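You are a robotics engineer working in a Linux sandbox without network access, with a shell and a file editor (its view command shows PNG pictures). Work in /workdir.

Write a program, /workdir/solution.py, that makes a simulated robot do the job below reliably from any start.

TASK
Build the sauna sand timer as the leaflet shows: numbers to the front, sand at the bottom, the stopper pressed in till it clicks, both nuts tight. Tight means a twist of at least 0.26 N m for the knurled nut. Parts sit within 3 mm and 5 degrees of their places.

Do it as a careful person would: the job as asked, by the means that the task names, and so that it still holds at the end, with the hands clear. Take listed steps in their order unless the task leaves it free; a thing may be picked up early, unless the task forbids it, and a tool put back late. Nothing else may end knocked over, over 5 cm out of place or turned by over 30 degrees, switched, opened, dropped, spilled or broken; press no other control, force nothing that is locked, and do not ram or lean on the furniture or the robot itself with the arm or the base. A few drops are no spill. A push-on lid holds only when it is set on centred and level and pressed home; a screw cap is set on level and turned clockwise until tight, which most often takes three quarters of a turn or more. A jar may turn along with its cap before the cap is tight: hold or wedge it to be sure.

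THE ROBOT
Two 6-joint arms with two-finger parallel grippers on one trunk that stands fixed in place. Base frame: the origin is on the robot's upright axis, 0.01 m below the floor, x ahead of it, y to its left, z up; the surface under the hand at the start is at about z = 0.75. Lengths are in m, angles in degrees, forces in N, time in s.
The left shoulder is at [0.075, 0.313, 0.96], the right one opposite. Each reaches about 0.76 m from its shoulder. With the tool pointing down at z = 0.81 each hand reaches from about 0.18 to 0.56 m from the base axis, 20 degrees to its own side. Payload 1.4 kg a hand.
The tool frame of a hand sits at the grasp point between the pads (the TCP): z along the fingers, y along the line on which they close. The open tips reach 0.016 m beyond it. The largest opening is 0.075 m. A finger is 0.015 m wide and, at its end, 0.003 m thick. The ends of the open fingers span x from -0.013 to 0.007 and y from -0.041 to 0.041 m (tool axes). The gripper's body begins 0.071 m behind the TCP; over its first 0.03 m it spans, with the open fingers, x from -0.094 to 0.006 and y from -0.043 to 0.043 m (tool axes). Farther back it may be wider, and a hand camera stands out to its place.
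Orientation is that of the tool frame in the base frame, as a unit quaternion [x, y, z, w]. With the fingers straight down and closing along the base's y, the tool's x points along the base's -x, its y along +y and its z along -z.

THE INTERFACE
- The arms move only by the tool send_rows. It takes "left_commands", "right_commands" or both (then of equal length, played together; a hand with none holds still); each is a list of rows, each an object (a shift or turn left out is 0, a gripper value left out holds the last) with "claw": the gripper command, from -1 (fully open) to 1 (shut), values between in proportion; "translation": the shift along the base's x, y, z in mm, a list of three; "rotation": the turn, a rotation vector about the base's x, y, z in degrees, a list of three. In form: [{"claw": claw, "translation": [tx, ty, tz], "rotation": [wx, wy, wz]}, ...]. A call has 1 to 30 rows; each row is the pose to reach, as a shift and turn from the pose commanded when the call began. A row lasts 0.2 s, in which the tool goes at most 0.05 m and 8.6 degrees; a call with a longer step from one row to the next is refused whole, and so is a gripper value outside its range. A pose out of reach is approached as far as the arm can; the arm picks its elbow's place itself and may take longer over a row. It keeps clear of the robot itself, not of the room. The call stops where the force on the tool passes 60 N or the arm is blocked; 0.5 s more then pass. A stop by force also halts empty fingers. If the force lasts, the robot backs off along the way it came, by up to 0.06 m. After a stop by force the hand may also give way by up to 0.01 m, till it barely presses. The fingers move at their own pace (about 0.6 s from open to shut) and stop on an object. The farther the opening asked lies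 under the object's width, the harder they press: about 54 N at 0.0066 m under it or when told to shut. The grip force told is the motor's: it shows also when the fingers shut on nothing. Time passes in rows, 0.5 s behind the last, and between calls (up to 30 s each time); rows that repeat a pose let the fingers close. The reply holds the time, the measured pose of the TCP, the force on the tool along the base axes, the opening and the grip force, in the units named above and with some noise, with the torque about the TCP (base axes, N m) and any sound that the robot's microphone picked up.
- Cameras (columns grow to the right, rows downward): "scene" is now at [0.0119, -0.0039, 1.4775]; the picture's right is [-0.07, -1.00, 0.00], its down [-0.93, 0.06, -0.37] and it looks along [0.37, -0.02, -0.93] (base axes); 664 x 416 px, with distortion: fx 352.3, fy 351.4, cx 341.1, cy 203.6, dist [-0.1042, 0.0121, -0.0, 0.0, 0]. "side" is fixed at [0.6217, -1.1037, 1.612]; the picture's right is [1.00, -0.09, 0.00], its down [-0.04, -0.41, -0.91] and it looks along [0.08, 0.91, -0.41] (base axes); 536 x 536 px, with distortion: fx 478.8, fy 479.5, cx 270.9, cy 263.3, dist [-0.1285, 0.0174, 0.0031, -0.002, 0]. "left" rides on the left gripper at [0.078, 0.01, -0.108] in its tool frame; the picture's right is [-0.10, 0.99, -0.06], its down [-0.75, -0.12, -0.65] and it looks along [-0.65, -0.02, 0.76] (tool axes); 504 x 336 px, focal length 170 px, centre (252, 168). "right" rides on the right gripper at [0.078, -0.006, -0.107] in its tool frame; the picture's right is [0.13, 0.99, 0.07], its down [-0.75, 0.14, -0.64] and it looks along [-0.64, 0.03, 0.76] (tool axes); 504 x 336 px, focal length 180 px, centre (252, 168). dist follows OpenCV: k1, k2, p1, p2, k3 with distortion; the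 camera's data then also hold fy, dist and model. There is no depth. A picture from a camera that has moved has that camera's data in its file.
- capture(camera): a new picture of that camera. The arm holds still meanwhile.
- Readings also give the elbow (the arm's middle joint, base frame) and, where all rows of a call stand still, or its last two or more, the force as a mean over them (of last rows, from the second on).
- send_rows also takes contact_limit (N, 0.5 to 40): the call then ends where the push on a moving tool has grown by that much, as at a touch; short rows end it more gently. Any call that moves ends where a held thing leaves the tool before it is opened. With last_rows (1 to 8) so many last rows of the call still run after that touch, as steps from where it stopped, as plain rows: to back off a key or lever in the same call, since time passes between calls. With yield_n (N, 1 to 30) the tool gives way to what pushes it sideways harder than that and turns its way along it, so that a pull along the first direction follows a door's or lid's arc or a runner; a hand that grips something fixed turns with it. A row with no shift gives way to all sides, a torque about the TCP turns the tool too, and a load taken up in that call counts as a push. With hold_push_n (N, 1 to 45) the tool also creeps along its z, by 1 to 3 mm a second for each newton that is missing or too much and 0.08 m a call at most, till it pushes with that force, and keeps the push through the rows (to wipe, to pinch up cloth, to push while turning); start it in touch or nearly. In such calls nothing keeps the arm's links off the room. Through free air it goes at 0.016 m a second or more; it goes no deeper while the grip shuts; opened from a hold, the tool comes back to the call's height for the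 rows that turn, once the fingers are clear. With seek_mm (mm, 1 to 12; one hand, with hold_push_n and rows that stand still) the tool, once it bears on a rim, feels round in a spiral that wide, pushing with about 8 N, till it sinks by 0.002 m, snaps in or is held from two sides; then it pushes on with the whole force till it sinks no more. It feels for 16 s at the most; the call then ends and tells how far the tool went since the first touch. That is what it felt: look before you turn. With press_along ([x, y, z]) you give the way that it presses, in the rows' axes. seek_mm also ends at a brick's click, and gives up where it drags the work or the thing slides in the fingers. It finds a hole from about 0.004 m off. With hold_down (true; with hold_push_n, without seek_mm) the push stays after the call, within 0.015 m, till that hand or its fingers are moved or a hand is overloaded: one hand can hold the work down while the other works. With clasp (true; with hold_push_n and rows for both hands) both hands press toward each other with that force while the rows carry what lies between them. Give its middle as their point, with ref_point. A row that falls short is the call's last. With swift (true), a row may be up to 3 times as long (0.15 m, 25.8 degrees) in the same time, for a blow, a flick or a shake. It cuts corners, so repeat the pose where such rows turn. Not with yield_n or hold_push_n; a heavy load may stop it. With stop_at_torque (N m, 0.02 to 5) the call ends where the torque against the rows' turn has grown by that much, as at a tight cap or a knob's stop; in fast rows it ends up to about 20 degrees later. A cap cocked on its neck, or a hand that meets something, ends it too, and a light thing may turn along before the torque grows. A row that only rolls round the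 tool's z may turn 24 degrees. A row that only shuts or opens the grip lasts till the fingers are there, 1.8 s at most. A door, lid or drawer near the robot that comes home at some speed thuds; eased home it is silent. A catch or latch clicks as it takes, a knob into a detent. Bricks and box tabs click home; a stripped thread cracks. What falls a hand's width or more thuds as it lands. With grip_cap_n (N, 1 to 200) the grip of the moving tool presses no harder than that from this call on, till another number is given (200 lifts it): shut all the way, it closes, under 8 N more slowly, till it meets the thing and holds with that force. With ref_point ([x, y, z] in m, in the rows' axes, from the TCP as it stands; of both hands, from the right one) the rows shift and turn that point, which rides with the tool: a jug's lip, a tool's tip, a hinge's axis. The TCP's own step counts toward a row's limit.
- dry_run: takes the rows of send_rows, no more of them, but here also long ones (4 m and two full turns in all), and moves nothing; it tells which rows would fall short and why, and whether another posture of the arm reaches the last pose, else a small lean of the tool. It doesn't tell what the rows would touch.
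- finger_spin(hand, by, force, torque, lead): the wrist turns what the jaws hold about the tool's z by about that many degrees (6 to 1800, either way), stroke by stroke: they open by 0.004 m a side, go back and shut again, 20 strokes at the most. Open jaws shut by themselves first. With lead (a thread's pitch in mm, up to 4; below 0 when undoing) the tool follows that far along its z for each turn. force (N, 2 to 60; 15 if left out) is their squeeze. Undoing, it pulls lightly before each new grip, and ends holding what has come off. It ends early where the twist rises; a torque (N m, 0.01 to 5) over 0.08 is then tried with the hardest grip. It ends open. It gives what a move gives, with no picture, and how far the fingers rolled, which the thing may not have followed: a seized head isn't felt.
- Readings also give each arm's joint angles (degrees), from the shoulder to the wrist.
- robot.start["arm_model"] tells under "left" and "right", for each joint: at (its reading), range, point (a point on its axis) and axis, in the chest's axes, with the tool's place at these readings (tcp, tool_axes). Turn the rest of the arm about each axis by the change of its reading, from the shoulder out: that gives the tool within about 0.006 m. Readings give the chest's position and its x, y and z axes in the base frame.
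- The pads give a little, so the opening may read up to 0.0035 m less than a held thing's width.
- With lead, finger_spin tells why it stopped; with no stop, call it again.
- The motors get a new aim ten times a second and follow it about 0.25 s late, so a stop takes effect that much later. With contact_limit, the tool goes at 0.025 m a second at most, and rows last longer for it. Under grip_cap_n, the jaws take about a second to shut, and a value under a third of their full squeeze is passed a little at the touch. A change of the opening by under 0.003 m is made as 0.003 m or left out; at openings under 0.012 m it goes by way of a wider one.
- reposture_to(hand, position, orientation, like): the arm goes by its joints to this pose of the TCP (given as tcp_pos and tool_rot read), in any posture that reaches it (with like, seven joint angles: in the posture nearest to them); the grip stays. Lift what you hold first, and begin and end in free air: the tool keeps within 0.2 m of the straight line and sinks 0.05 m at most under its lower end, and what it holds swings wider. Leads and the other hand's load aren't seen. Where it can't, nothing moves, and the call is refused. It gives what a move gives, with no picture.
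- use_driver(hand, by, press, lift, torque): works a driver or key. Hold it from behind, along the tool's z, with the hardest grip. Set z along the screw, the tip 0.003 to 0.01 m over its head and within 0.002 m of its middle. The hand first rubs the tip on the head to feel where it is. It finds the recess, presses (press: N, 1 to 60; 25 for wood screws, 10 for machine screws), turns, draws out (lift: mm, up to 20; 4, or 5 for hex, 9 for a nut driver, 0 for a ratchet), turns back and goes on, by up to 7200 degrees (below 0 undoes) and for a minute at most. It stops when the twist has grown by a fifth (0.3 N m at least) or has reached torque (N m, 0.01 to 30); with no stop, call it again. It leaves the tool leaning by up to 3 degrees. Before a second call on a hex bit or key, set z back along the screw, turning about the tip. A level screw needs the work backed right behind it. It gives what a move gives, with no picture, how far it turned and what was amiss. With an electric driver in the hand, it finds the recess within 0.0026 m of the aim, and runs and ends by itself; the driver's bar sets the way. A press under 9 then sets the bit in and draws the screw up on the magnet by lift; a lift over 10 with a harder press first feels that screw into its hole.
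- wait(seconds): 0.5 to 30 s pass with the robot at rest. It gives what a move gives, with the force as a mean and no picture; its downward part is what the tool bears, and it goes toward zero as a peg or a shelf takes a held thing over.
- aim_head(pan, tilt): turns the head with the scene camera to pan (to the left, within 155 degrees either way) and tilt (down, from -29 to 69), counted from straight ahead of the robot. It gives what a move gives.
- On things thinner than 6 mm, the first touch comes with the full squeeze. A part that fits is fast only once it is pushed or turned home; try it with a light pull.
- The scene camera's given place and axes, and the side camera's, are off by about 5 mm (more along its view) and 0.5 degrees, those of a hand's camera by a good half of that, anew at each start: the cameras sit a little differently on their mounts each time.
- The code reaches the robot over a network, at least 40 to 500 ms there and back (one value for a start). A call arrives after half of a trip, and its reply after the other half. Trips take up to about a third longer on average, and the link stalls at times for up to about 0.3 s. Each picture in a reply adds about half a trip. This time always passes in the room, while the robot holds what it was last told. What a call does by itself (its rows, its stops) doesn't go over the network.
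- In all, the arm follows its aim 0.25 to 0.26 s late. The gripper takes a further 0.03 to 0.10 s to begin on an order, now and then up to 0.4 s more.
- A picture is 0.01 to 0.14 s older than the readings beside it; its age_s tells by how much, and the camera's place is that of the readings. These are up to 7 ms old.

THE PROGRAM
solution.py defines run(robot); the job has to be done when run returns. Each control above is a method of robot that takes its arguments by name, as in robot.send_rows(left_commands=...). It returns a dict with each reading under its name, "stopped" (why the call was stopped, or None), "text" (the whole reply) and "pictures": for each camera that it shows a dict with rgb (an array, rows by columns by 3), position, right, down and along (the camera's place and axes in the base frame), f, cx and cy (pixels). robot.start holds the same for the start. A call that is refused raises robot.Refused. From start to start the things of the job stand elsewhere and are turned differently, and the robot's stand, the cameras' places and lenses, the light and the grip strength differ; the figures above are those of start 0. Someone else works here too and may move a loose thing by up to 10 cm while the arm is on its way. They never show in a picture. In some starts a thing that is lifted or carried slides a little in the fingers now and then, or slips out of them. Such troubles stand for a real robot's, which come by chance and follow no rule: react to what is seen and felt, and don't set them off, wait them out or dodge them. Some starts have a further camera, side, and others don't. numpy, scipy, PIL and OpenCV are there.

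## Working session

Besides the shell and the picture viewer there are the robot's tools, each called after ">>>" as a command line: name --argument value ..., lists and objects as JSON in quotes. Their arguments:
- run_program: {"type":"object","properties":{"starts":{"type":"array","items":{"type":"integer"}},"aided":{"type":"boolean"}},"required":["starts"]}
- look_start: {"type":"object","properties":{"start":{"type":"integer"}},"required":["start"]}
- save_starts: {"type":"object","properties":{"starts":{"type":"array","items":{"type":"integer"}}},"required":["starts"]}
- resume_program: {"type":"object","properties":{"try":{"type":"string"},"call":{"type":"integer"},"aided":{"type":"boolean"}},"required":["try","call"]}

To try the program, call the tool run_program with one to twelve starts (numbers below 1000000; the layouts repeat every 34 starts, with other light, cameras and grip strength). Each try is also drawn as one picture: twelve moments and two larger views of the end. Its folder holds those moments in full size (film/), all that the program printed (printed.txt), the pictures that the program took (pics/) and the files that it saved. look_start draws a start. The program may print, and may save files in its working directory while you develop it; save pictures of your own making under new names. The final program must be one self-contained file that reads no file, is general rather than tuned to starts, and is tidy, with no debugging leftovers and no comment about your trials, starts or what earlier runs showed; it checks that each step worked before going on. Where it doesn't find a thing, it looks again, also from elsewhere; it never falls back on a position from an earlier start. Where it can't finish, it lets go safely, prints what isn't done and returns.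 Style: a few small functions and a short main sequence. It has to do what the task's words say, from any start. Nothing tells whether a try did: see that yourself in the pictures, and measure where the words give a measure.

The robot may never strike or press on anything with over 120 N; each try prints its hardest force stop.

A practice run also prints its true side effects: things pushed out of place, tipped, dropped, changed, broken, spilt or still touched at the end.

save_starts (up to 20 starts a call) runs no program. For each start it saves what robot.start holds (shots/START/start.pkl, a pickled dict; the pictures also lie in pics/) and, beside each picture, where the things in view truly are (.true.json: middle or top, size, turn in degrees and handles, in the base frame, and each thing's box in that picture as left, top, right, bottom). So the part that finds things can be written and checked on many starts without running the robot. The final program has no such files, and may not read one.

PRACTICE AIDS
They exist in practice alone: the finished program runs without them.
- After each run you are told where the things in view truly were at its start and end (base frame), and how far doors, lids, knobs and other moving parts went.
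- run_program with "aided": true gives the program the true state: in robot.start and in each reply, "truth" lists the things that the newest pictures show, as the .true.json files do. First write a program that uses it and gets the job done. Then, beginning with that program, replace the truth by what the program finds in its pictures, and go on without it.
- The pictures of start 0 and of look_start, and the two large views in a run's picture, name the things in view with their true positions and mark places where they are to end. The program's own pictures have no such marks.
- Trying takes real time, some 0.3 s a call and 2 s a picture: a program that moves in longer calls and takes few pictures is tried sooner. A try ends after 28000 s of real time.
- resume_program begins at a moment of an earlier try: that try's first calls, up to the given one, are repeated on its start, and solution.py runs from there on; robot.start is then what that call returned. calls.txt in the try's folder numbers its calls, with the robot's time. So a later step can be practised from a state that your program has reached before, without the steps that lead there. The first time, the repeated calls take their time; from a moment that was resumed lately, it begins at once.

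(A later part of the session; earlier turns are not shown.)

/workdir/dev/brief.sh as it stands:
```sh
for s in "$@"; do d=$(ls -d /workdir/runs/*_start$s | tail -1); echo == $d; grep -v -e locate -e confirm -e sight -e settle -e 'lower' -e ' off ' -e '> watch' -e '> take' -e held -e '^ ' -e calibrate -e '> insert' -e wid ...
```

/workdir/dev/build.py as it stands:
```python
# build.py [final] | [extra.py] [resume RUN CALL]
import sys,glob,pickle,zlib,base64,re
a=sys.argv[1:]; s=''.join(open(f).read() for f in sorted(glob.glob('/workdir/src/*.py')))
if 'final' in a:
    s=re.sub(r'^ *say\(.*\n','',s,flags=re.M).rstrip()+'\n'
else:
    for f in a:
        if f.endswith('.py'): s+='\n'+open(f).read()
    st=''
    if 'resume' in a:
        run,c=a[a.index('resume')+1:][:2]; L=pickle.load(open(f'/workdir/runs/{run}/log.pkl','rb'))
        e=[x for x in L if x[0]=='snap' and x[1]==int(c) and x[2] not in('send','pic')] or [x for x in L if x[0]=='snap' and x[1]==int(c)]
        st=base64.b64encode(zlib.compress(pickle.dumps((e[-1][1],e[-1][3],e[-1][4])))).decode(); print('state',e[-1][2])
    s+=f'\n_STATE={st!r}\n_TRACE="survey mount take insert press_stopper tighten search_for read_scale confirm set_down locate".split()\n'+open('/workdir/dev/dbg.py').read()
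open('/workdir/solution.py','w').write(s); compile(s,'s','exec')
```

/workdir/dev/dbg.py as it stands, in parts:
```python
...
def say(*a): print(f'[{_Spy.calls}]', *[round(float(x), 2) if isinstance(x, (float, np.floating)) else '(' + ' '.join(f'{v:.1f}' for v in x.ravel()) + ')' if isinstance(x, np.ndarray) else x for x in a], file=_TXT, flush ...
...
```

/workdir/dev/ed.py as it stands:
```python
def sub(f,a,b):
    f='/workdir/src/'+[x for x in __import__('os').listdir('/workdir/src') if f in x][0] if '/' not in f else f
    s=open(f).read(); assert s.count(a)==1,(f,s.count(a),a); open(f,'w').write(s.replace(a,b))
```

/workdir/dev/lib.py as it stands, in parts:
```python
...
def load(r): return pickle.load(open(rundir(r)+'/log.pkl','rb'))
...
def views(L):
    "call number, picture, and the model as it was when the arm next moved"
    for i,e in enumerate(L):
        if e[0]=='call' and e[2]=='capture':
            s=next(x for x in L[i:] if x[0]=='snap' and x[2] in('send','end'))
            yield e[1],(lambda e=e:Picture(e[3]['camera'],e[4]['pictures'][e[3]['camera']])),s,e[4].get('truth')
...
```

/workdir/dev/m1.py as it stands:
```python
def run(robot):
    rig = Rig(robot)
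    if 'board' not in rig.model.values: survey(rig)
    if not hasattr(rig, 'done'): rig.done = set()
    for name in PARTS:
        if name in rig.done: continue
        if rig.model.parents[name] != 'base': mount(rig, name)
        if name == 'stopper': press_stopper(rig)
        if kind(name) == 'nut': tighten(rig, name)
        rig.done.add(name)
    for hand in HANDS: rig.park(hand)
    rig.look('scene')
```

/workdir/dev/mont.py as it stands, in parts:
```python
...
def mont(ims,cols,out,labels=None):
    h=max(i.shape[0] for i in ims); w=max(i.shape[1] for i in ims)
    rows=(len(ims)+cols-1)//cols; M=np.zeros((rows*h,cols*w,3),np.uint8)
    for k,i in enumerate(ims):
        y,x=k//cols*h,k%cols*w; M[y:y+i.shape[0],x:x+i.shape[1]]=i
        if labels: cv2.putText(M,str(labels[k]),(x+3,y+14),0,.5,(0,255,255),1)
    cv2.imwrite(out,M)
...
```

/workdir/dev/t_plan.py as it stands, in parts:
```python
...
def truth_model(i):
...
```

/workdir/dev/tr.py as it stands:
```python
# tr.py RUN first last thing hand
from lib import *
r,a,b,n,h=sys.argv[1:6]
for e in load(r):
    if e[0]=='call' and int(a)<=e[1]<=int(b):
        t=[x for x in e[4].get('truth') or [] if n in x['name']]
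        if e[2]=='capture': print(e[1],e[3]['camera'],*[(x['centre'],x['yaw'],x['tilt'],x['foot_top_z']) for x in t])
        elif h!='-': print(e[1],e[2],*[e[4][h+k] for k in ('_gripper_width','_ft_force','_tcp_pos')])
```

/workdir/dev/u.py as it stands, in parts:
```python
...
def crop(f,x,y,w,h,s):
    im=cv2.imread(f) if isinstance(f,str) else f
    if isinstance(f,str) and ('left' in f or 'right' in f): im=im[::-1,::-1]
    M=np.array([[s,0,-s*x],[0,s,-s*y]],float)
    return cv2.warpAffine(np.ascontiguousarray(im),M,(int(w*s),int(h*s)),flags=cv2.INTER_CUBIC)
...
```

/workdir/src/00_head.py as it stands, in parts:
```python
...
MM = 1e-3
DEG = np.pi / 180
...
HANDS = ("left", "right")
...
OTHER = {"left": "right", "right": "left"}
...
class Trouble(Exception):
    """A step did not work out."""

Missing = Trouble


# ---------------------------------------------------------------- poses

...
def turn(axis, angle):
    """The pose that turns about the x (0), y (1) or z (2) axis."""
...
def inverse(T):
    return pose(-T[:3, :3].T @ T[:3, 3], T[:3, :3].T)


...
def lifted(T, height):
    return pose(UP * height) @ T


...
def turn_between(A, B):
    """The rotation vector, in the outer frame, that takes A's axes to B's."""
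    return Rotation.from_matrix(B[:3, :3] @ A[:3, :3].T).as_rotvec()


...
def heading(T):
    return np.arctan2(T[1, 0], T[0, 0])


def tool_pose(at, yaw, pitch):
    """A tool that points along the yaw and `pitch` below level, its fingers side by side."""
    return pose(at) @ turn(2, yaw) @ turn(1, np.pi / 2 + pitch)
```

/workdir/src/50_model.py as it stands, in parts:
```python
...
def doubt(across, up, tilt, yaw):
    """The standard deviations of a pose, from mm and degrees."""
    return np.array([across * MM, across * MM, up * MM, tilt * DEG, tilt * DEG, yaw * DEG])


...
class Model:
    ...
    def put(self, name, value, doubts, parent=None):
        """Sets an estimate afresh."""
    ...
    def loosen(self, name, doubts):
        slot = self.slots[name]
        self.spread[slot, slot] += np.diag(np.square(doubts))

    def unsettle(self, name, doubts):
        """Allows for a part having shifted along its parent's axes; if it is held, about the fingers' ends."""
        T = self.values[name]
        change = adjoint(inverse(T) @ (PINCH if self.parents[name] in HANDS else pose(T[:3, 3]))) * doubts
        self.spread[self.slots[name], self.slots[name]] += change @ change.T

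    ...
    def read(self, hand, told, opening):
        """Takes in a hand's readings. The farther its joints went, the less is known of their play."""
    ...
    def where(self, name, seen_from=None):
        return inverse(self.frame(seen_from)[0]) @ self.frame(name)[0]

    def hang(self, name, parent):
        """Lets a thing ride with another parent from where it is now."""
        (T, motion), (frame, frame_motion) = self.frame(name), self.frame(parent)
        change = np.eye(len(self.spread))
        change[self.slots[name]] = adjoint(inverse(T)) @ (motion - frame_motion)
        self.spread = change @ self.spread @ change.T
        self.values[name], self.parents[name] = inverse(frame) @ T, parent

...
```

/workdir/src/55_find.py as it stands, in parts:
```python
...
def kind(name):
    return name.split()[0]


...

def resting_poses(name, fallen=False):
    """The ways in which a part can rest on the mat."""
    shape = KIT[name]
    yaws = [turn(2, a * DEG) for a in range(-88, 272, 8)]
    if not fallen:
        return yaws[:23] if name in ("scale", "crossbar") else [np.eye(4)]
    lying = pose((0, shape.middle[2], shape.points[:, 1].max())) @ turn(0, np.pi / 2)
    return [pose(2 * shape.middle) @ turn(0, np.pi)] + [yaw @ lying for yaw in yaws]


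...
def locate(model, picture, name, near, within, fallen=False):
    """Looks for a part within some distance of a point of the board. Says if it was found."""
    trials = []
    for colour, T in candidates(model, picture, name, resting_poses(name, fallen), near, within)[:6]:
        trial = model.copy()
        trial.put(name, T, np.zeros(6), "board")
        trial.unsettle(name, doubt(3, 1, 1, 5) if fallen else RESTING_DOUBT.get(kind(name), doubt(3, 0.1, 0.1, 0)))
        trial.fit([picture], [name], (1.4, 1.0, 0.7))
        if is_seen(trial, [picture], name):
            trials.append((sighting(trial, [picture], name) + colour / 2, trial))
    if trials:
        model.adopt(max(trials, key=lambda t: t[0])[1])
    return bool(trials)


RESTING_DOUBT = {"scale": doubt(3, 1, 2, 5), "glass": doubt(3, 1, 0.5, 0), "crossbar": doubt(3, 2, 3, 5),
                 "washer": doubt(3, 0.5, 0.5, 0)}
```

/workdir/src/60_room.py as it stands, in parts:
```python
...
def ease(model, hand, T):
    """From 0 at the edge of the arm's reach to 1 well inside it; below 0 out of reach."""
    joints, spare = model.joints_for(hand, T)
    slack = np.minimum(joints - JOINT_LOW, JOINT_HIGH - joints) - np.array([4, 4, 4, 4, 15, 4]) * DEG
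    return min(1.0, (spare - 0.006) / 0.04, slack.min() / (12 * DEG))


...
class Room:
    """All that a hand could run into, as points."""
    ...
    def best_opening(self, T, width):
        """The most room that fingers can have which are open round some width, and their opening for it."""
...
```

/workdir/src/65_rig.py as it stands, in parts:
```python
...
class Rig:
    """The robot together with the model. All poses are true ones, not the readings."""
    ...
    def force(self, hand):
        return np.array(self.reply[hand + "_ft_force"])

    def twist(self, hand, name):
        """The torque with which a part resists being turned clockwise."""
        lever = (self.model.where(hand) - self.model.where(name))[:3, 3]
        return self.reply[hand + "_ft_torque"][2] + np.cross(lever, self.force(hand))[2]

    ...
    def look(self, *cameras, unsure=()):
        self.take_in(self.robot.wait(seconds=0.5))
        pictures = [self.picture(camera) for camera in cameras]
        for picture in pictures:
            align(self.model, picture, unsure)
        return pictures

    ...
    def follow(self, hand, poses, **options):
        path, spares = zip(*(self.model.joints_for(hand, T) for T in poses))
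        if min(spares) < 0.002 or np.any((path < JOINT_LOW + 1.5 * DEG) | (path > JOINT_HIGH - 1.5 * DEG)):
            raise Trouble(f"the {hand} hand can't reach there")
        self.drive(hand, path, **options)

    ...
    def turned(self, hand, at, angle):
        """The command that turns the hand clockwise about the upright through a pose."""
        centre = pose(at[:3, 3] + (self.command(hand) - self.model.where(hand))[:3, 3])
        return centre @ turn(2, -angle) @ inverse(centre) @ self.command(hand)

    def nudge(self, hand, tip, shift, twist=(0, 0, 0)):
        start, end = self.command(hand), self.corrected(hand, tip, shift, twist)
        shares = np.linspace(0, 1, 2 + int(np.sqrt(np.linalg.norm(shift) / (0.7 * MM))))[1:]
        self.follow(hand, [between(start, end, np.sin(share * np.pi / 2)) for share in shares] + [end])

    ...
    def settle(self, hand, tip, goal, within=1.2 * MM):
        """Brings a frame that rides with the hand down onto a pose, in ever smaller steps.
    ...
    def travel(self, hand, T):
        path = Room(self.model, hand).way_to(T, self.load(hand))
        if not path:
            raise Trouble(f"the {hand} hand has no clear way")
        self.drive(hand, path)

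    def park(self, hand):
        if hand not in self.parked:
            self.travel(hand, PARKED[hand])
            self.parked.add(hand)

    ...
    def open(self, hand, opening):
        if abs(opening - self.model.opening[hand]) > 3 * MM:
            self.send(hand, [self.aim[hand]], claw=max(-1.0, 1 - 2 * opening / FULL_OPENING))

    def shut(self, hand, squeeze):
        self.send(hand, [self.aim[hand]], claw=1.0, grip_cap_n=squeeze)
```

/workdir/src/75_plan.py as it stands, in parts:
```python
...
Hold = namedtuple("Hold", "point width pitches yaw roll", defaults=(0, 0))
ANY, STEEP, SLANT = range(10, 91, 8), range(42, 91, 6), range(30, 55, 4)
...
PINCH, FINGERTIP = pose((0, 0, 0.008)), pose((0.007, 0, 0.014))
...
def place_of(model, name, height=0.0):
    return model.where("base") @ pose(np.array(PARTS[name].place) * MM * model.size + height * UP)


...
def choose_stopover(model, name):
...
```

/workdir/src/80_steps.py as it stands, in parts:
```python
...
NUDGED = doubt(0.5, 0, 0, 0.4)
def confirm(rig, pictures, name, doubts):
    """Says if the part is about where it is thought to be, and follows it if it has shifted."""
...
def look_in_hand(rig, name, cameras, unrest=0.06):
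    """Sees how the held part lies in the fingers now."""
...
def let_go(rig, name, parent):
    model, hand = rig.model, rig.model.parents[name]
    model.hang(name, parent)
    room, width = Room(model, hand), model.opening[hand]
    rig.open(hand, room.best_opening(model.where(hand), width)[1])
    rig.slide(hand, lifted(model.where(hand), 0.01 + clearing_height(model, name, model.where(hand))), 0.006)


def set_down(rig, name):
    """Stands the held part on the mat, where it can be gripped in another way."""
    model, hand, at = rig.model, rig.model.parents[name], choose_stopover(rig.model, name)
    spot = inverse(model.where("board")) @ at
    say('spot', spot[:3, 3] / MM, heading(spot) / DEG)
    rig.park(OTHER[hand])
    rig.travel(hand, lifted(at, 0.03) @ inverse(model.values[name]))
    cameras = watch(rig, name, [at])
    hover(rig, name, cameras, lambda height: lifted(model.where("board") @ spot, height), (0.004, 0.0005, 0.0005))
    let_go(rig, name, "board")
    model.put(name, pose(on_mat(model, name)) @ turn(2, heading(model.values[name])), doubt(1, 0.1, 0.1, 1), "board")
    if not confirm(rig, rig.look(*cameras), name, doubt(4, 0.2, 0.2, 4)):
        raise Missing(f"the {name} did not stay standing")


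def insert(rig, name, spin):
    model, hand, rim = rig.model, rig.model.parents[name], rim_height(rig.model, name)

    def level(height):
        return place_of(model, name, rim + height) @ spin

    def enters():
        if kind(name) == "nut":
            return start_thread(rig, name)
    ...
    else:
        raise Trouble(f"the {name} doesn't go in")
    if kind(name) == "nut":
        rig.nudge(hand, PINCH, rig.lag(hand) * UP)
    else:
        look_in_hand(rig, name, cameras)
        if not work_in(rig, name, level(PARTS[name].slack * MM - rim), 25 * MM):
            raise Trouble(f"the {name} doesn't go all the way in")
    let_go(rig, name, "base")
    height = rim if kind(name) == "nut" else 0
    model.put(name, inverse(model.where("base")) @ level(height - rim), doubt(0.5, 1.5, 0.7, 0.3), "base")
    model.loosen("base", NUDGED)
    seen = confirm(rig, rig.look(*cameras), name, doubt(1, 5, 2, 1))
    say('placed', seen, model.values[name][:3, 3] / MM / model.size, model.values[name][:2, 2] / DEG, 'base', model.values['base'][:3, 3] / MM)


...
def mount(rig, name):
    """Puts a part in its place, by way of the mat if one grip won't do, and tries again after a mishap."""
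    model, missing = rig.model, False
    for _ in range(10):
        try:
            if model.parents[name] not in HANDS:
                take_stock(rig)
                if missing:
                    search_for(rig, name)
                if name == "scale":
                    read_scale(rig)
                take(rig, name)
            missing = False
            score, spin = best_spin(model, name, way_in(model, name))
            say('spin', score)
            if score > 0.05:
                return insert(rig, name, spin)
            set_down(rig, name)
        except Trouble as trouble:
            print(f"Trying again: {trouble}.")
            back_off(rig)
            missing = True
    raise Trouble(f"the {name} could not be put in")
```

```bash
cd /workdir/dev && export OMP_NUM_THREADS=1 OPENBLAS_NUM_THREADS=1 && cat > t1.py <<'E'
from t_plan import *
m=truth_model(22); room=Room(m,'left',ignore=HANDS); S=m.where('scale')
for z in (90,98,102):
  for p in range(26,54,4):
    T=S@turn(2,270*DEG)@tool_pose((0,0,z*MM*m.size),0,p*DEG)@inverse(PINCH)
    print(z,p,[round(ease(m,'left',lifted(T,h)),2) for h in (0,.05)],[round(room.best_opening(lifted(T,h),.05*m.size)[0]*1000) for h in (0,.007,.02)])
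E
python t1.py | sed 's/np.float64//g'
```

```text
90 26 [1.0, 1.0] [-22, -22, -21]
90 30 [1.0, 1.0] [-22, -21, -21]
90 34 [1.0, 1.0] [-22, -22, -15]
90 38 [1.0, 1.0] [-22, -17, -8]
90 42 [1.0, 1.0] [-15, -10, -1]
90 46 [1.0, (0.86)] [-8, -3, 7]
90 50 [(0.76), (0.43)] [0, 5, 8]
98 26 [1.0, 1.0] [-21, -22, -22]
98 30 [1.0, 1.0] [-21, -22, -18]
98 34 [1.0, 1.0] [-22, -19, -10]
98 38 [1.0, 1.0] [-16, -12, -3]
98 42 [1.0, 1.0] [-9, -4, 5]
98 46 [1.0, (0.79)] [-2, 3, 8]
98 50 [(0.71), (0.37)] [6, 8, 8]
102 26 [1.0, 1.0] [-22, -21, -21]
102 30 [1.0, 1.0] [-21, -22, -15]
102 34 [1.0, 1.0] [-21, -16, -7]
102 38 [1.0, 1.0] [-14, -9, 0]
102 42 [1.0, 1.0] [-6, -2, 8]
102 46 [1.0, (0.76)] [1, 6, 8]
102 50 [(0.69), (0.33)] [8, 8, 8]
```

```bash
cd /workdir/dev && export OMP_NUM_THREADS=1 OPENBLAS_NUM_THREADS=1 && python - <<'E'
from ed import sub
sub('plan','[Hold((0, 0, 90), 50, ANY, yaw) for yaw in (90, 270)]','[Hold((0, 0, 97), 50, ANY, yaw) for yaw in (90, 270)]')
sub('plan','range(0, 360, 20) for side','range(0, 360, 30) for side')
E
cat > m3.py <<'E'
def run(robot):
    rig = Rig(robot); model = rig.model; hand, name = 'right', 'scale'; cameras = ['right', 'left']
    def state(tag):
        E = inverse(place_of(model, name)) @ model.where(name)
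        say(tag, E[:3, 3] / MM, turn_between(np.eye(4), E) / DEG, rig.force(hand), rig.twist(hand, name), 'base', model.values['base'][:2, 3] / MM, heading(model.values['base']) / DEG)
    for angle in (4, -4, 3, -3, 5, -5):
        state('before')
        rig.follow(hand, [rig.turned(hand, model.where(name), a * DEG) for a in np.linspace(0, angle, 7)[1:]]); state(f'twisted {angle}')
        model.hang(name, 'base'); model.loosen('base', NUDGED)
        rig.open(hand, model.opening[hand] + 0.016)
        model.unsettle(name, doubt(1, 1, 1, 1))
        ok = confirm(rig, rig.look(*cameras), name, doubt(1, 1, 3, 2)); state(f'FREE {ok}')
        rig.shut(hand, 35); model.hang(name, hand)
        rig.nudge(hand, model.values[name], np.zeros(3), turn_between(model.where(name), place_of(model, name)))
E
cd .. && python dev/build.py dev/m3.py resume 030_start28 155
```

```text
state send
```

>>> resume_program --try "030_start28" --call 155 --aided true

```text
start 28: the program ran to its end; ended at 407 s after 42 calls; force stops 0; side effects: timer scale is still touched; picture: runs/037_start28/film.png
truly, at the start (base frame, m): minute scale middle [0.522, 0.269, 0.808], turned -91.0 degrees; sand glass middle [0.517, 0.164, 0.813], turned -154.0 degrees; spindle middle [0.4, 0.273, 0.804], turned -122.0 degrees; spindle middle [0.384, 0.189, 0.804], turned -145.0 degrees; timer crossbar middle [0.499, -0.237, 0.77], turned 105.0 degrees; timer washer middle [0.414, -0.243, 0.766], turned -67.0 degrees; timer washer middle [0.41, -0.308, 0.766], turned 87.0 degrees; rubber stopper middle [0.353, -0.109, 0.767], turned 134.0 degrees; knurled nut middle [0.34, -0.256, 0.764], turned -21.0 degrees; knurled nut middle [0.306, -0.313, 0.764], turned -179.0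 degrees; timer base middle [0.455, -0.015, 0.826], turned -93.0 degrees; sand timer kit board middle [0.423, -0.014, 0.764], turned -93.0 degrees
truly, at the end (base frame, m): minute scale middle [0.474, -0.017, 0.815], turned 87.0 degrees; sand glass middle [0.517, 0.164, 0.813], turned -154.0 degrees; spindle middle [0.4, 0.273, 0.804], turned -122.0 degrees; spindle middle [0.384, 0.189, 0.804], turned -145.0 degrees; timer crossbar middle [0.499, -0.237, 0.77], turned 105.0 degrees; timer washer middle [0.414, -0.243, 0.766], turned -67.0 degrees; timer washer middle [0.41, -0.308, 0.766], turned 87.0 degrees; rubber stopper middle [0.353, -0.109, 0.767], turned 134.0 degrees; knurled nut middle [0.34, -0.256, 0.764], turned -21.0 degrees; knurled nut middle [0.306, -0.313, 0.764], turned -179.0 degrees; timer base middle [0.455, -0.015, 0.826], turned -92.0 degrees; sand timer kit board middle [0.423, -0.014, 0.764], turned -93.0 degrees; timer leaflet middle [0.758, 0.007, 0.877], turned -95.0 degrees; sauna pail kit board middle [0.418, -0.013, 0.488], turned -93.0 degrees
```

```bash
cd /workdir; d=$(ls -d runs/*_start28 | tail -1); grep -v -e confirm -e settle -e sight $d/log.txt | cut -c1-150; cd dev; python tr.py 28 0 999 scale - | grep left
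```

```text
[155] before (0.2 0.6 0.8) (0.2 0.3 0.1) (-0.2 0.0 0.9) -0.03 base (-0.1 31.8) 0.01
[156] twisted 4 (0.2 0.6 0.8) (0.2 0.3 0.1) (-2.5 -4.0 3.7) 0.67 base (-0.1 31.8) 0.01
[160] FREE True (0.3 -0.2 0.2) (-0.2 -0.1 -0.0) (-0.6 -1.1 -0.2) 0.06 base (-0.3 31.9) -0.48
[162] before (0.3 -0.2 0.2) (-0.2 -0.1 -0.0) (-0.2 -1.0 0.2) 0.06 base (-0.3 31.9) -0.48
[163] twisted -4 (-1.3 0.6 0.5) (0.5 -0.1 2.1) (0.8 0.3 0.6) -0.02 base (-0.3 31.9) -0.48
[167] FREE True (-0.2 0.1 0.2) (-0.0 -0.1 1.8) (0.2 1.2 -0.2) -0.06 base (-0.3 31.7) -0.45
[169] before (0.8 1.0 0.6) (-0.1 0.2 0.6) (-0.1 -1.5 0.2) 0.04 base (-0.3 31.7) -0.45
[170] twisted 3 (0.9 -0.4 0.5) (-0.9 -0.2 -0.8) (-0.8 -1.6 1.0) 0.26 base (-0.3 31.7) -0.45
[174] FREE True (0.5 -0.2 0.1) (-0.0 -0.1 -0.3) (-1.1 -0.6 0.7) 0.01 base (-0.4 31.9) -0.46
[176] before (0.5 -0.2 0.1) (-0.0 -0.1 -0.3) (-1.2 -0.1 0.0) 0.02 base (-0.4 31.9) -0.46
[177] twisted -3 (-0.5 -0.0 0.0) (0.5 -0.4 1.6) (0.3 1.7 0.6) -0.1 base (-0.4 31.9) -0.46
[181] FREE True (-0.3 -0.5 0.7) (-0.9 -0.0 1.9) (-0.1 0.8 0.3) -0.05 base (-0.4 31.9) -0.5
[183] before (0.6 -0.3 1.4) (-0.6 0.2 0.9) (0.2 -0.7 0.2) 0.04 base (-0.4 31.9) -0.5
[184] twisted 5 (0.1 -2.6 1.1) (-2.1 -0.9 -1.6) (-0.3 -2.2 1.2) 0.73 base (-0.4 31.9) -0.5
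[188] FREE True (0.5 -0.8 0.6) (-1.0 -0.0 0.3) (-1.2 -1.5 0.8) 0.03 base (-0.4 31.9) -0.42
[190] before (0.3 -0.2 1.5) (-0.3 0.2 0.0) (1.7 0.7 0.7) -0.01 base (-0.4 31.9) -0.42
[191] twisted -5 (-0.7 1.5 1.3) (1.0 0.3 3.2) (0.0 1.1 0.3) -0.17 base (-0.4 31.9) -0.42
[195] FREE True (0.0 0.1 0.4) (-0.2 -0.1 2.1) (0.1 1.1 0.7) -0.03 base (-0.4 31.9) 0.33
[197] cpu 5
160 left ([0.474, -0.016, 0.814], 86.0, 0, [0.763, 0.865])
167 left ([0.474, -0.015, 0.814], 88.0, 0, [0.763, 0.865])
174 left ([0.474, -0.016, 0.814], 86.0, 0, [0.763, 0.865])
181 left ([0.474, -0.015, 0.814], 88.0, 0, [0.763, 0.865])
188 left ([0.474, -0.016, 0.814], 86.0, 0, [0.763, 0.865])
195 left ([0.474, -0.015, 0.814], 88.0, 0, [0.763, 0.865])
```

```bash
cd /workdir; ls pics | head -30; cd dev; cat > t1.py <<'E'
from lib import *
fs=sorted(glob.glob('/workdir/runs/030_start1/pics/*scene.png'))[:1]+sorted(glob.glob('/workdir/runs/030_start1/pics/*left.png'))[2:3]+sorted(glob.glob('/workdir/runs/030_start1/pics/*right.png'))[2:3]
a=crop(fs[0],260,60,150,110,4.6); b=crop(fs[1],270,90,230,169,3)[:506]; mont([a[:506,:690],b[:506,:690]],2,'/workdir/pics/b.png',['',''])
E
python t1.py
```

```text
a.png
b.png
c.png
m0.png
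m1.png
```

View /workdir/pics/b.png

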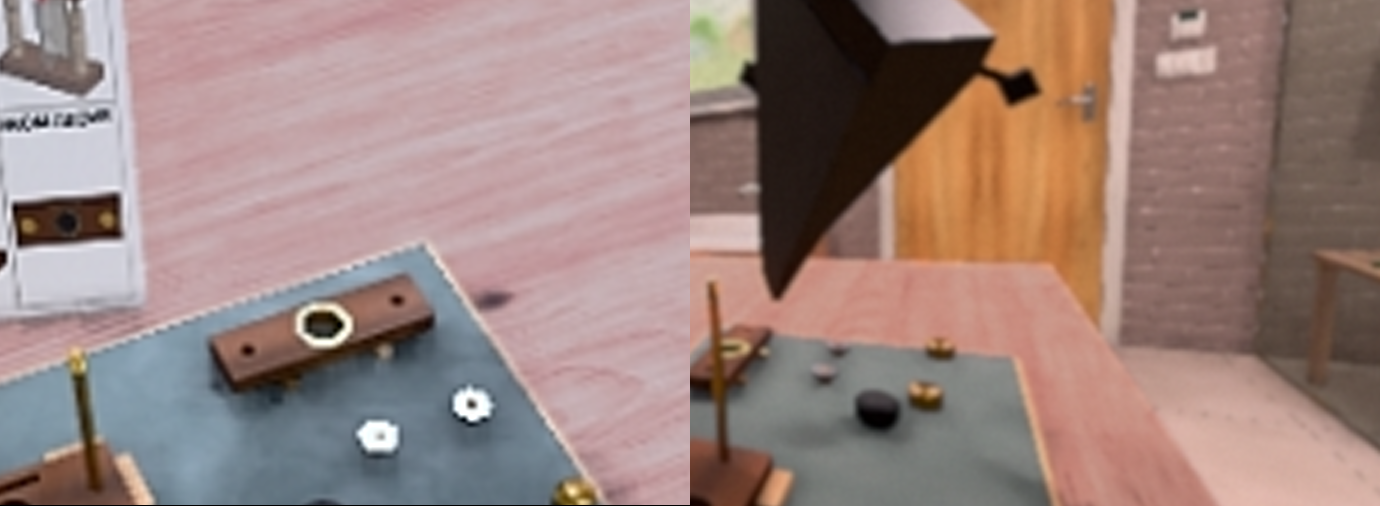

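```bash
cd /workdir/dev; cat > t1.py <<'E'
from lib import *
for c,pic,s,tr in views(load('030_start1')):
    if c==26: cv2.imwrite('/workdir/pics/b.png',cv2.resize(pic().rgb[::-1,::-1,::-1],None,fx=2,fy=2,interpolation=cv2.INTER_CUBIC))
    if c==4:
        im=pic().rgb[...,::-1]; cv2.imwrite('/workdir/pics/b.png',crop(im,260,55,155,120,7)); break
E
python t1.py
```

```text
[ WARN:0@0.577] global loadsave.cpp:1063 imwrite_ Unsupported depth image for selected encoder is fallbacked to CV_8U.
```

View /workdir/pics/b.png

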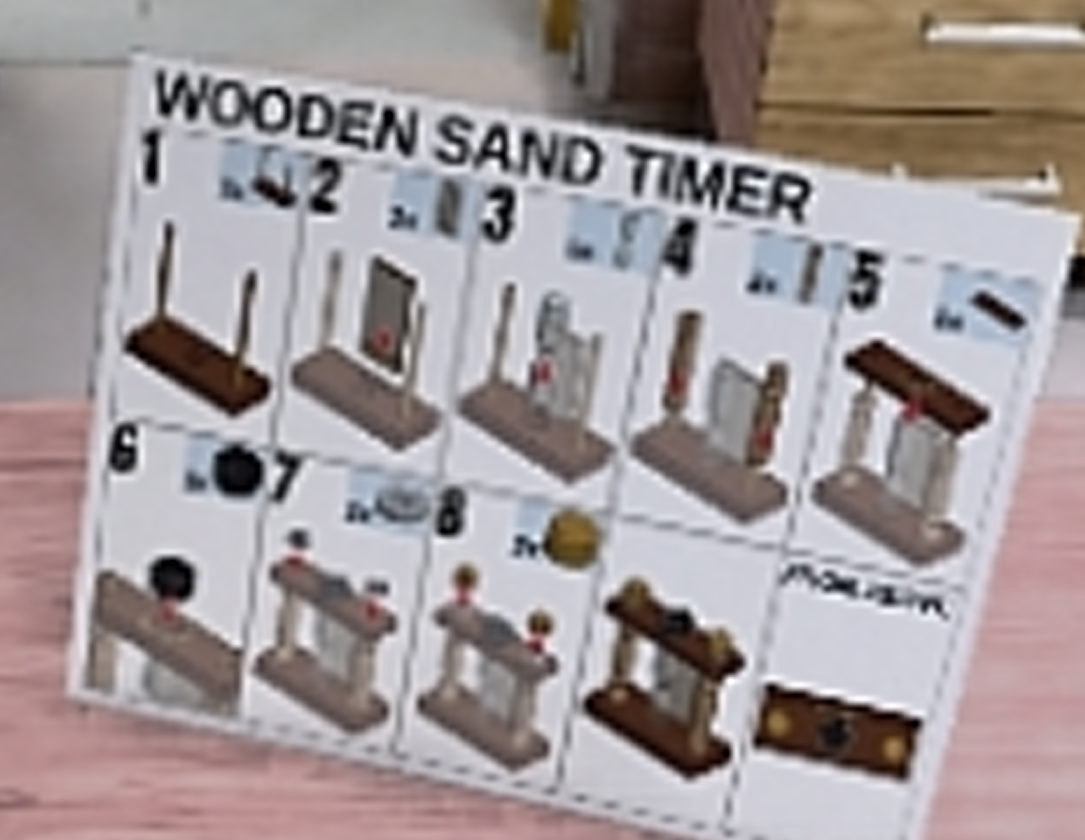

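```bash
cd /workdir/dev && python - <<'E'
from ed import sub
s=open('/workdir/src/80_steps.py').read()
a=s.index('def set_down('); b=s.index('def insert(')
s=s[:a]+'''def set_down(rig, name):
    """Leaves the held part on the mat, where it can be gripped in another way."""
    model, hand, at = rig.model, rig.model.parents[name], choose_stopover(rig.model, name)
    spot = inverse(model.where("board")) @ at
    say('spot', spot[:3, 3] / MM, heading(spot) / DEG, spot[:3, 2])
    rig.park(OTHER[hand])
    rig.travel(hand, lifted(at, 0.03) @ inverse(model.values[name]))
    for height in (0.01, 0):
        look_in_hand(rig, name, [hand], 0.15)
        rig.settle(hand, model.values[name], lifted(model.where("board") @ spot, height), 1.5 * MM)
    let_go(rig, name, "board")
    model.put(name, spot, resting_doubt(name), "board")
    if not confirm(rig, rig.look(hand), name, doubt(4, 0.2, 0.2, 4)):
        raise Trouble(f"the {name} did not stay standing")
    say('rests', model.values[name][:3, 3] / MM, model.values[name][:2, 2] / DEG)


'''+s[b:]
s=s.replace('Missing','Trouble')
open('/workdir/src/80_steps.py','w').write(s)
sub('head','Missing = Trouble\n\n\n','')
sub('find','RESTING_DOUBT.get(kind(name), doubt(3, 0.1, 0.1, 0))','resting_doubt(name)')
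sub('find','''RESTING_DOUBT = {"scale": doubt(3, 1, 2, 5), "glass": doubt(3, 1, 0.5, 0), "crossbar": doubt(3, 2, 3, 5),
                 "washer": doubt(3, 0.5, 0.5, 0)}


''','')
sub('find','def resting_poses(','''def resting_doubt(name):
    """How far a part that stands on the board may be from a first guess."""
    return doubt(*{"scale": (3, 1, 2, 5), "glass": (3, 1, 0.5, 0), "crossbar": (3, 2, 3, 5),
                   "washer": (3, 0.5, 0.5, 0)}.get(kind(name), (3, 0.1, 0.1, 0)))


def resting_poses(''')
sub('steps','''    let_go(rig, name, "base")
''','''    if name == "scale":
        # Twisted a little, it bears on both walls of its slot, which keeps it upright.
        rig.follow(hand, [rig.turned(hand, model.where(name), angle * DEG) for angle in (1, 2, 3, 4)])
    let_go(rig, name, "base")
''')
E
cd .. && rm -rf runs/00* runs/01[0-7]* runs/03[1-6]* && python dev/build.py dev/m1.py
```

```text
(no output)
```

>>> run_program --starts '[28,1]' --aided true

```text
start 28: the program ran to its end; ended at 1949 s after 1083 calls; force stops 0; side effects: timer bar is still touched; timer stopper is still touched; picture: runs/038_start28/film.png
truly, at the start (base frame, m): minute scale middle [0.522, 0.269, 0.808], turned -91.0 degrees; sand glass middle [0.517, 0.164, 0.813], turned -154.0 degrees; spindle middle [0.4, 0.273, 0.804], turned -122.0 degrees; spindle middle [0.384, 0.189, 0.804], turned -145.0 degrees; timer crossbar middle [0.499, -0.237, 0.77], turned 105.0 degrees; timer washer middle [0.414, -0.243, 0.766], turned -67.0 degrees; timer washer middle [0.41, -0.308, 0.766], turned 87.0 degrees; rubber stopper middle [0.353, -0.109, 0.767], turned 134.0 degrees; knurled nut middle [0.34, -0.256, 0.764], turned -21.0 degrees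; knurled nut middle [0.306, -0.313, 0.764], turned -179.0 degrees; timer base middle [0.455, -0.015, 0.826], turned -93.0 degrees; sand timer kit board middle [0.423, -0.014, 0.764], turned -93.0 degrees
truly, at the end (base frame, m): minute scale middle [0.47, -0.016, 0.814], turned -93.0 degrees; sand glass middle [0.452, -0.016, 0.819], turned -170.0 degrees; spindle middle [0.453, 0.038, 0.823], turned -150.0 degrees; spindle middle [0.448, -0.069, 0.823], turned -173.0 degrees; timer crossbar middle [0.452, -0.015, 0.878], turned -93.0 degrees; timer washer middle [0.414, -0.243, 0.766], turned -67.0 degrees; timer washer middle [0.41, -0.308, 0.766], turned 87.0 degrees; rubber stopper middle [0.451, -0.015, 0.893], turned 119.0 degrees; knurled nut middle [0.34, -0.256, 0.764], turned -21.0 degrees; knurled nut middle [0.306, -0.313, 0.764], turned -179.0 degrees; timer base middle [0.454, -0.015, 0.826], turned -93.0 degrees; sand timer kit board middle [0.423, -0.014, 0.764], turned -93.0 degrees; timer leaflet middle [0.758, 0.007, 0.877], turned -95.0 degrees; sauna pail kit board middle [0.418, -0.013, 0.488], turned -93.0 degrees
Trying again: the spindle 1 doesn't go in.
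Trying again: the spindle 1 doesn't go in.
Trying again: the spindle 1 doesn't go in.
(self.reply["stopped"] or f"the {hand} hand fell short")
<run_path>.Trouble: stopped in row 4 (right hand): the arm was blocked (hand on something outside); the commanded pose is now the measured one

start 1: the program ran to its end; ended at 3712 s after 1838 calls; force stops 0; side effects: none; picture: runs/038_start1/film.png
truly, at the start (base frame, m): minute scale middle [0.584, 0.251, 0.796], turned 95.0 degrees; sand glass middle [0.593, 0.144, 0.801], turned -163.0 degrees; spindle middle [0.456, 0.214, 0.791], turned 103.0 degrees; spindle middle [0.471, 0.124, 0.791], turned -25.0 degrees; timer crossbar middle [0.635, -0.281, 0.757], turned -85.0 degrees; timer washer middle [0.542, -0.286, 0.752], turned -71.0 degrees; timer washer middle [0.548, -0.353, 0.752], turned 90.0 degrees; rubber stopper middle [0.485, -0.227, 0.753], turned -138.0 degrees; knurled nut middle [0.458, -0.275, 0.751], turned 154.0 degrees; knurled nut middle [0.459, -0.386, 0.751], turned 35.0 degrees
truly, at the end (base frame, m): minute scale middle [0.468, -0.01, 0.75], turned -98.0 degrees; sand glass middle [0.466, 0.007, 0.763], turned 18.0 degrees; spindle middle [0.64, -0.102, 0.752], turned 141.0 degrees; spindle middle [0.53, -0.106, 0.82], turned -65.0 degrees; timer crossbar middle [0.448, 0.095, 0.749], turned -25.0 degrees; timer washer middle [0.542, -0.286, 0.752], turned -71.0 degrees; timer washer middle [0.548, -0.353, 0.752], turned 90.0 degrees; rubber stopper middle [0.486, -0.227, 0.753], turned -138.0 degrees; knurled nut middle [0.458, -0.275, 0.751], turned 154.0 degrees; knurled nut middle [0.459, -0.387, 0.751], turned 35.0 degrees; timer base middle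 [0.544, -0.053, 0.823], turned -102.0 degrees; sand timer kit board middle [0.522, -0.05, 0.751], turned -85.0 degrees
Trying again: the glass doesn't go in.
Trying again: the glass doesn't go in.
Trying again: the spindle 2 doesn't go all the way in.
Trying again: the right hand can't reach there.
Trying again: no hand can take the crossbar to its place.
Trying again: no hand can take the crossbar to its place.
Trying again: no hand can take the crossbar to its place.
Trying again: no hand can take the crossbar to its place.
Trying again: no hand can take the crossbar to its place.
Trying again: no hand can take the crossbar to its place.
Trying again: no hand can take the crossbar to its place.
Trying again: no hand can take the crossbar to its place.
n f
    try: r = g(*a, **k)
             ~^^^^^^^^^
  File "solution.py", line 1727, in mount
    raise Trouble(f"the {name} could not be put in")
<run_path>.Trouble: the crossbar could not be put in
```

```bash
cd /workdir && sh dev/brief.sh 28 | head -90; sh dev/brief.sh 1 | head -90
```

```text
== /workdir/runs/038_start28
[0] > survey
[16] > mount scale
[20] > read_scale
[23] marks 1.0 0.12
[23] grip scale left 0.62 0.62 47.71 42.0
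[42] spin 0.95
[44] view 3.68
[69] STUCK (1.2 1.9 3.4) (-0.6 0.4 3.2)
[70] SOUGHT (3.4 -1.4 -5.7)
[79] placed True (0.4 20.0 7.8) (-0.2 -2.6) base (0.0 31.8 -0.0)
[79] > mount glass
[84] grip glass left 0.93 0.93 24.83 50.0
[101] spin 0.99
[103] view 3.68
[172] STUCK (1.1 1.9 2.0) (-0.4 1.3 2.8)
[173] TEXT ['the left tool went since the first touch: [0.001, -0.0001, 0.0]']
[173] SOUGHT (2.9 -4.0 -7.4)
[181] placed True (0.8 -2.0 7.9) (-0.3 -0.7) base (-0.0 32.3 -0.0)
[181] > mount spindle 1
[186] grip spindle 1 right 0.98 0.98 20.05 50.0
[206] spin 0.99
[207] view 3.66
[232] STUCK (-1.5 1.2 5.8) (0.1 0.6 3.3)
[257] STUCK (-2.0 2.8 5.4) (-0.3 -0.1 4.0)
[282] STUCK (-1.5 0.7 5.5) (0.4 0.8 3.8)
[324] STUCK (-2.1 3.3 5.4) (-0.1 -0.5 3.4)
[352] STUCK (-1.1 1.0 5.0) (0.8 -0.5 4.4)
[386] STUCK (-1.2 2.7 5.4) (-0.5 1.2 2.9)
[387] ! insert spindle 1 the spindle 1 doesn't go in
[390] spin 0.99
[393] view 3.65
[418] STUCK (-0.3 0.4 4.8) (-0.7 -0.7 4.2)
[442] STUCK (-0.3 1.4 5.3) (-0.3 0.9 3.1)
[473] STUCK (-0.5 0.0 4.9) (-0.7 -0.6 4.5)
[506] STUCK (-1.8 2.7 5.5) (-0.1 -0.2 4.3)
[529] STUCK (0.2 0.1 4.8) (-1.4 0.4 3.3)
[558] STUCK (-0.6 0.9 4.9) (-1.0 -0.1 3.8)
[559] ! insert spindle 1 the spindle 1 doesn't go in
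[562] spin 0.99
[565] view 3.65
[600] STUCK (-1.1 1.5 5.7) (0.0 -0.2 4.1)
[625] STUCK (-0.6 0.5 5.0) (-0.2 -0.4 4.6)
[648] STUCK (-1.1 1.2 5.6) (0.5 0.5 2.2)
[700] STUCK (-1.5 3.2 5.1) (-0.3 -0.5 4.2)
[729] STUCK (-2.4 2.3 5.6) (0.3 -0.4 1.1)
[753] STUCK (-1.9 3.0 5.4) (-0.1 -0.5 3.6)
[754] ! insert spindle 1 the spindle 1 doesn't go in
[757] spin 0.99
[760] view 3.65
[788] STUCK (-1.5 1.4 4.3) (-1.3 -1.3 4.2)
[838] placed True (55.9 -2.5 20.4) (-0.2 0.0) base (0.1 32.3 -0.0)
[838] > mount spindle 2
[844] grip spindle 2 left 1.0 1.0 20.01 50.0
[860] spin 1.0
[861] view 3.68
[865] SHIFTED spindle 2 (-0.5 0.2 2.0) (-0.3 -1.9 -0.1)
[917] placed True (-55.3 -2.8 20.4) (0.0 0.0) base (-0.1 32.3 -0.0)
[917] > mount crossbar
[922] grip crossbar right 0.81 0.81 41.92 54.0
[938] spin 0.95
[941] view 1.47
[978] placed True (-0.5 -2.3 120.6) (-0.1 -0.2) base (-0.0 32.2 -0.0)
[978] > mount stopper
[983] grip stopper right 1.0 1.0 32.38 66.0
[1002] spin 0.54
[1004] view 3.03
[1032] STUCK (0.2 -0.6 1.4) (2.1 1.1 3.4)
[1040] placed False (-0.3 -2.8 126.5) (-0.5 0.5) base (0.0 32.2 -0.0)
[1040] > press_stopper
[1066] right (36.9 43.2 59.1 57.1 90.9 -4.9) (0.0 3.4 2.1 1.5 0.0 -0.0)
[1067]  press 3 (3.0 2.3 4.3) (5.1 3.2 2.2)
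[1068]  press 6 (1.9 0.4 3.6) (5.6 3.5 -0.7)
[1069]  press 9 (2.7 2.7 6.3) (3.1 0.7 -9.6)
[1070]  press 12 (2.9 1.1 6.8) (3.8 0.8 -10.6)
[1071]  press 15 (3.8 2.2 9.1) (8.0 1.7 -12.9)
[1072]  press 18 (1.5 1.0 12.3) (8.1 1.5 -13.6)
[1073]  press 21 (3.4 2.4 16.0) (9.2 1.3 -14.8)
[1074]  press 24 (2.6 0.9 18.9) (7.8 0.2 -17.0)
[1075]  press 27 (2.9 0.5 22.1) (7.4 -0.1 -17.4)
[1076]  press 30 (0.8 1.1 23.2) (6.9 -0.5 -18.4)
[1077]  press 33 (4.0 1.0 26.5) (6.1 -1.0 -22.7)
[1078]  press 36 (3.4 1.1 28.6) (6.1 -1.0 -23.7)
[1079]  press 39 (2.3 2.4 31.4) (5.5 -1.2 -24.0)
[1080]  press 42 (2.0 1.0 34.2) (5.4 -1.1 -24.6)
[1081]  press 45 (2.8 1.1 38.4) (5.2 -1.2 -25.1)
[1082]  press 48 (2.8 0.7 40.4) (4.9 -1.4 -25.9)
[1083] TEXT ['stops so far: 1', 'stopped in row 4 (right hand): the arm was blocked (hand on something outside); the commanded pose is now the measured one']
[1083] ! press_stopper stopped in row 4 (right hand): the arm was blocked (hand on something outside); the commanded pose is now the measured one
[1083] Traceback (most recent call last):
== /workdir/runs/038_start1
[0] > survey
[16] > mount scale
[20] > read_scale
[23] marks 1.0 0.01
[23] grip scale left 0.28 0.0 48.43 50.0
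[41] spin 0.0
[41] > set_down scale
[41] spot (-239.9 -41.6 0.3) 90.0 (-0.1 -0.0 1.0)
[57] rests (-238.5 -41.9 -0.4) (-7.7 -0.0)
[61] > read_scale
[65] marks 1.0 0.12
[65] grip scale right 0.77 0.77 48.55 10.0
[72] SHIFTED scale (-6.4 -0.6 0.2) (-0.1 -0.1 -2.5)
[87] spin 0.95
[89] view 2.85
[120] STUCK (-2.1 5.0 4.2) (0.4 -0.3 1.4)
[121] SOUGHT (13.3 6.5 -12.6)
[130] placed False (0.5 20.1 5.5) (1.3 -0.2) base (-0.9 32.3 0.0)
[130] > mount glass
[136] grip glass left 0.91 0.91 25.34 42.0
[155] spin 0.99
[157] view 3.69
[247] STUCK (1.5 1.6 9.7) (-0.2 -0.2 4.1)
[248] TEXT ['the left tool went since the first touch: [0.0, -0.0001, -0.0004]']
[248] SOUGHT (5.2 -4.0 9.0)
[348] STUCK (2.4 1.8 9.9) (0.0 0.1 1.9)
[349] TEXT ['the left tool went since the first touch: [-0.0001, 0.0, -0.0005]']
[349] SOUGHT (11.6 -9.4 8.8)
[435] STUCK (2.7 3.2 9.8) (-0.4 -0.3 2.9)
[436] TEXT ['the left tool went since the first touch: [-0.0005, 0.0003, -0.0005]']
[436] SOUGHT (12.1 -6.8 8.7)
[529] STUCK (4.9 6.2 9.3) (-0.1 0.7 3.5)
[530] TEXT ['the left tool went since the first touch: [0.0001, 0.0004, -0.0005]']
[530] SOUGHT (11.8 -7.2 8.8)
[618] STUCK (3.0 4.4 9.2) (-1.1 0.5 2.3)
[619] TEXT ['the left tool went since the first touch: [0.0002, 0.0003, -0.0003]']
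[619] SOUGHT (14.7 -10.5 8.8)
[705] STUCK (4.9 3.2 9.2) (0.7 1.0 1.7)
[706] TEXT ['the left tool went since the first touch: [0.0005, 0.0, -0.0004]']
[706] SOUGHT (17.5 -14.3 9.1)
[707] ! insert glass the glass doesn't go in
[710] spin 0.99
[712] view 3.68
[801] STUCK (4.1 4.4 9.0) (-0.4 -0.1 1.9)
[802] SOUGHT (21.7 -16.3 8.6)
[886] STUCK (3.4 4.5 9.1) (-0.1 1.4 2.3)
[887] TEXT ['the left tool went since the first touch: [0.001, -0.0001, -0.0009]']
[887] SOUGHT (18.3 -13.6 8.5)
[973] STUCK (1.1 0.9 9.2) (-0.6 0.6 1.0)
[974] TEXT ['the left tool went since the first touch: [0.0007, -0.0001, -0.0005]']
[974] SOUGHT (15.5 -12.4 8.7)
[1066] STUCK (3.6 5.4 9.1) (-0.1 0.0 1.3)
[1067] TEXT ['the left tool went since the first touch: [0.0008, -0.0002, -0.0006]']
[1067] SOUGHT (16.8 -12.6 8.7)
[1154] STUCK (2.8 3.8 9.2) (0.2 0.5 1.5)
[1155] TEXT ['the left tool went since the first touch: [0.0002, 0.0002, -0.0008]']
[1155] SOUGHT (18.7 -13.3 8.8)
[1243] STUCK (1.9 4.5 9.3) (0.1 0.7 0.5)
[1244] TEXT ['the left tool went since the first touch: [-0.0001, -0.0001, -0.0006]']
[1244] SOUGHT (19.5 -12.0 8.8)
[1245] ! insert glass the glass doesn't go in
[1248] spin 0.99
[1250] view 3.7
[1335] STUCK (3.8 4.6 9.2) (0.0 0.1 1.0)
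[1336] TEXT ['the left tool went since the first touch: [-0.0014, 0.0003, -0.0011]']
[1336] SOUGHT (19.7 -13.2 8.7)
[1430] STUCK (4.0 3.5 9.3) (-0.1 -0.5 2.8)
[1431] SOUGHT (21.2 -19.4 9.1)
[1485] STUCK (0.8 0.8 2.2) (-1.4 -0.2 2.5)
[1486] SOUGHT (7.8 -6.4 -6.6)
[1489] SHIFTED glass (2.2 0.3 -7.3) (-3.2 4.3 -0.9)
[1494] placed True (0.1 -2.9 7.9) (0.1 0.2) base (-0.6 32.7 0.0)
[1494] > mount spindle 1
[1499] grip spindle 1 right 1.0 1.0 20.53 50.0
[1517] spin 1.0
[1519] view 3.7
[1564] placed True (56.2 -3.0 20.1) (-0.1 0.0) base (-0.6 33.0 0.0)
[1564] > mount spindle 2
[1570] grip spindle 2 left 0.96 0.96 20.53 42.0
[1587] spin 0.99
[1588] view 3.69
[1626] STUCK (2.5 3.3 2.3) (-0.9 0.5 3.7)
[1627] TEXT ['the left tool went since the first touch: [0.0001, -0.0002, -0.0004]']
[1627] SOUGHT (7.3 -5.0 2.1)
[1627] ! insert spindle 2 the spindle 2 doesn't go all the way in
[1630] spin 0.99
[1632] view 3.69
[1688] placed False (-56.0 -3.0 20.0) (-0.0 -0.0) base (-0.4 32.9 0.0)
[1688] > mount crossbar
```

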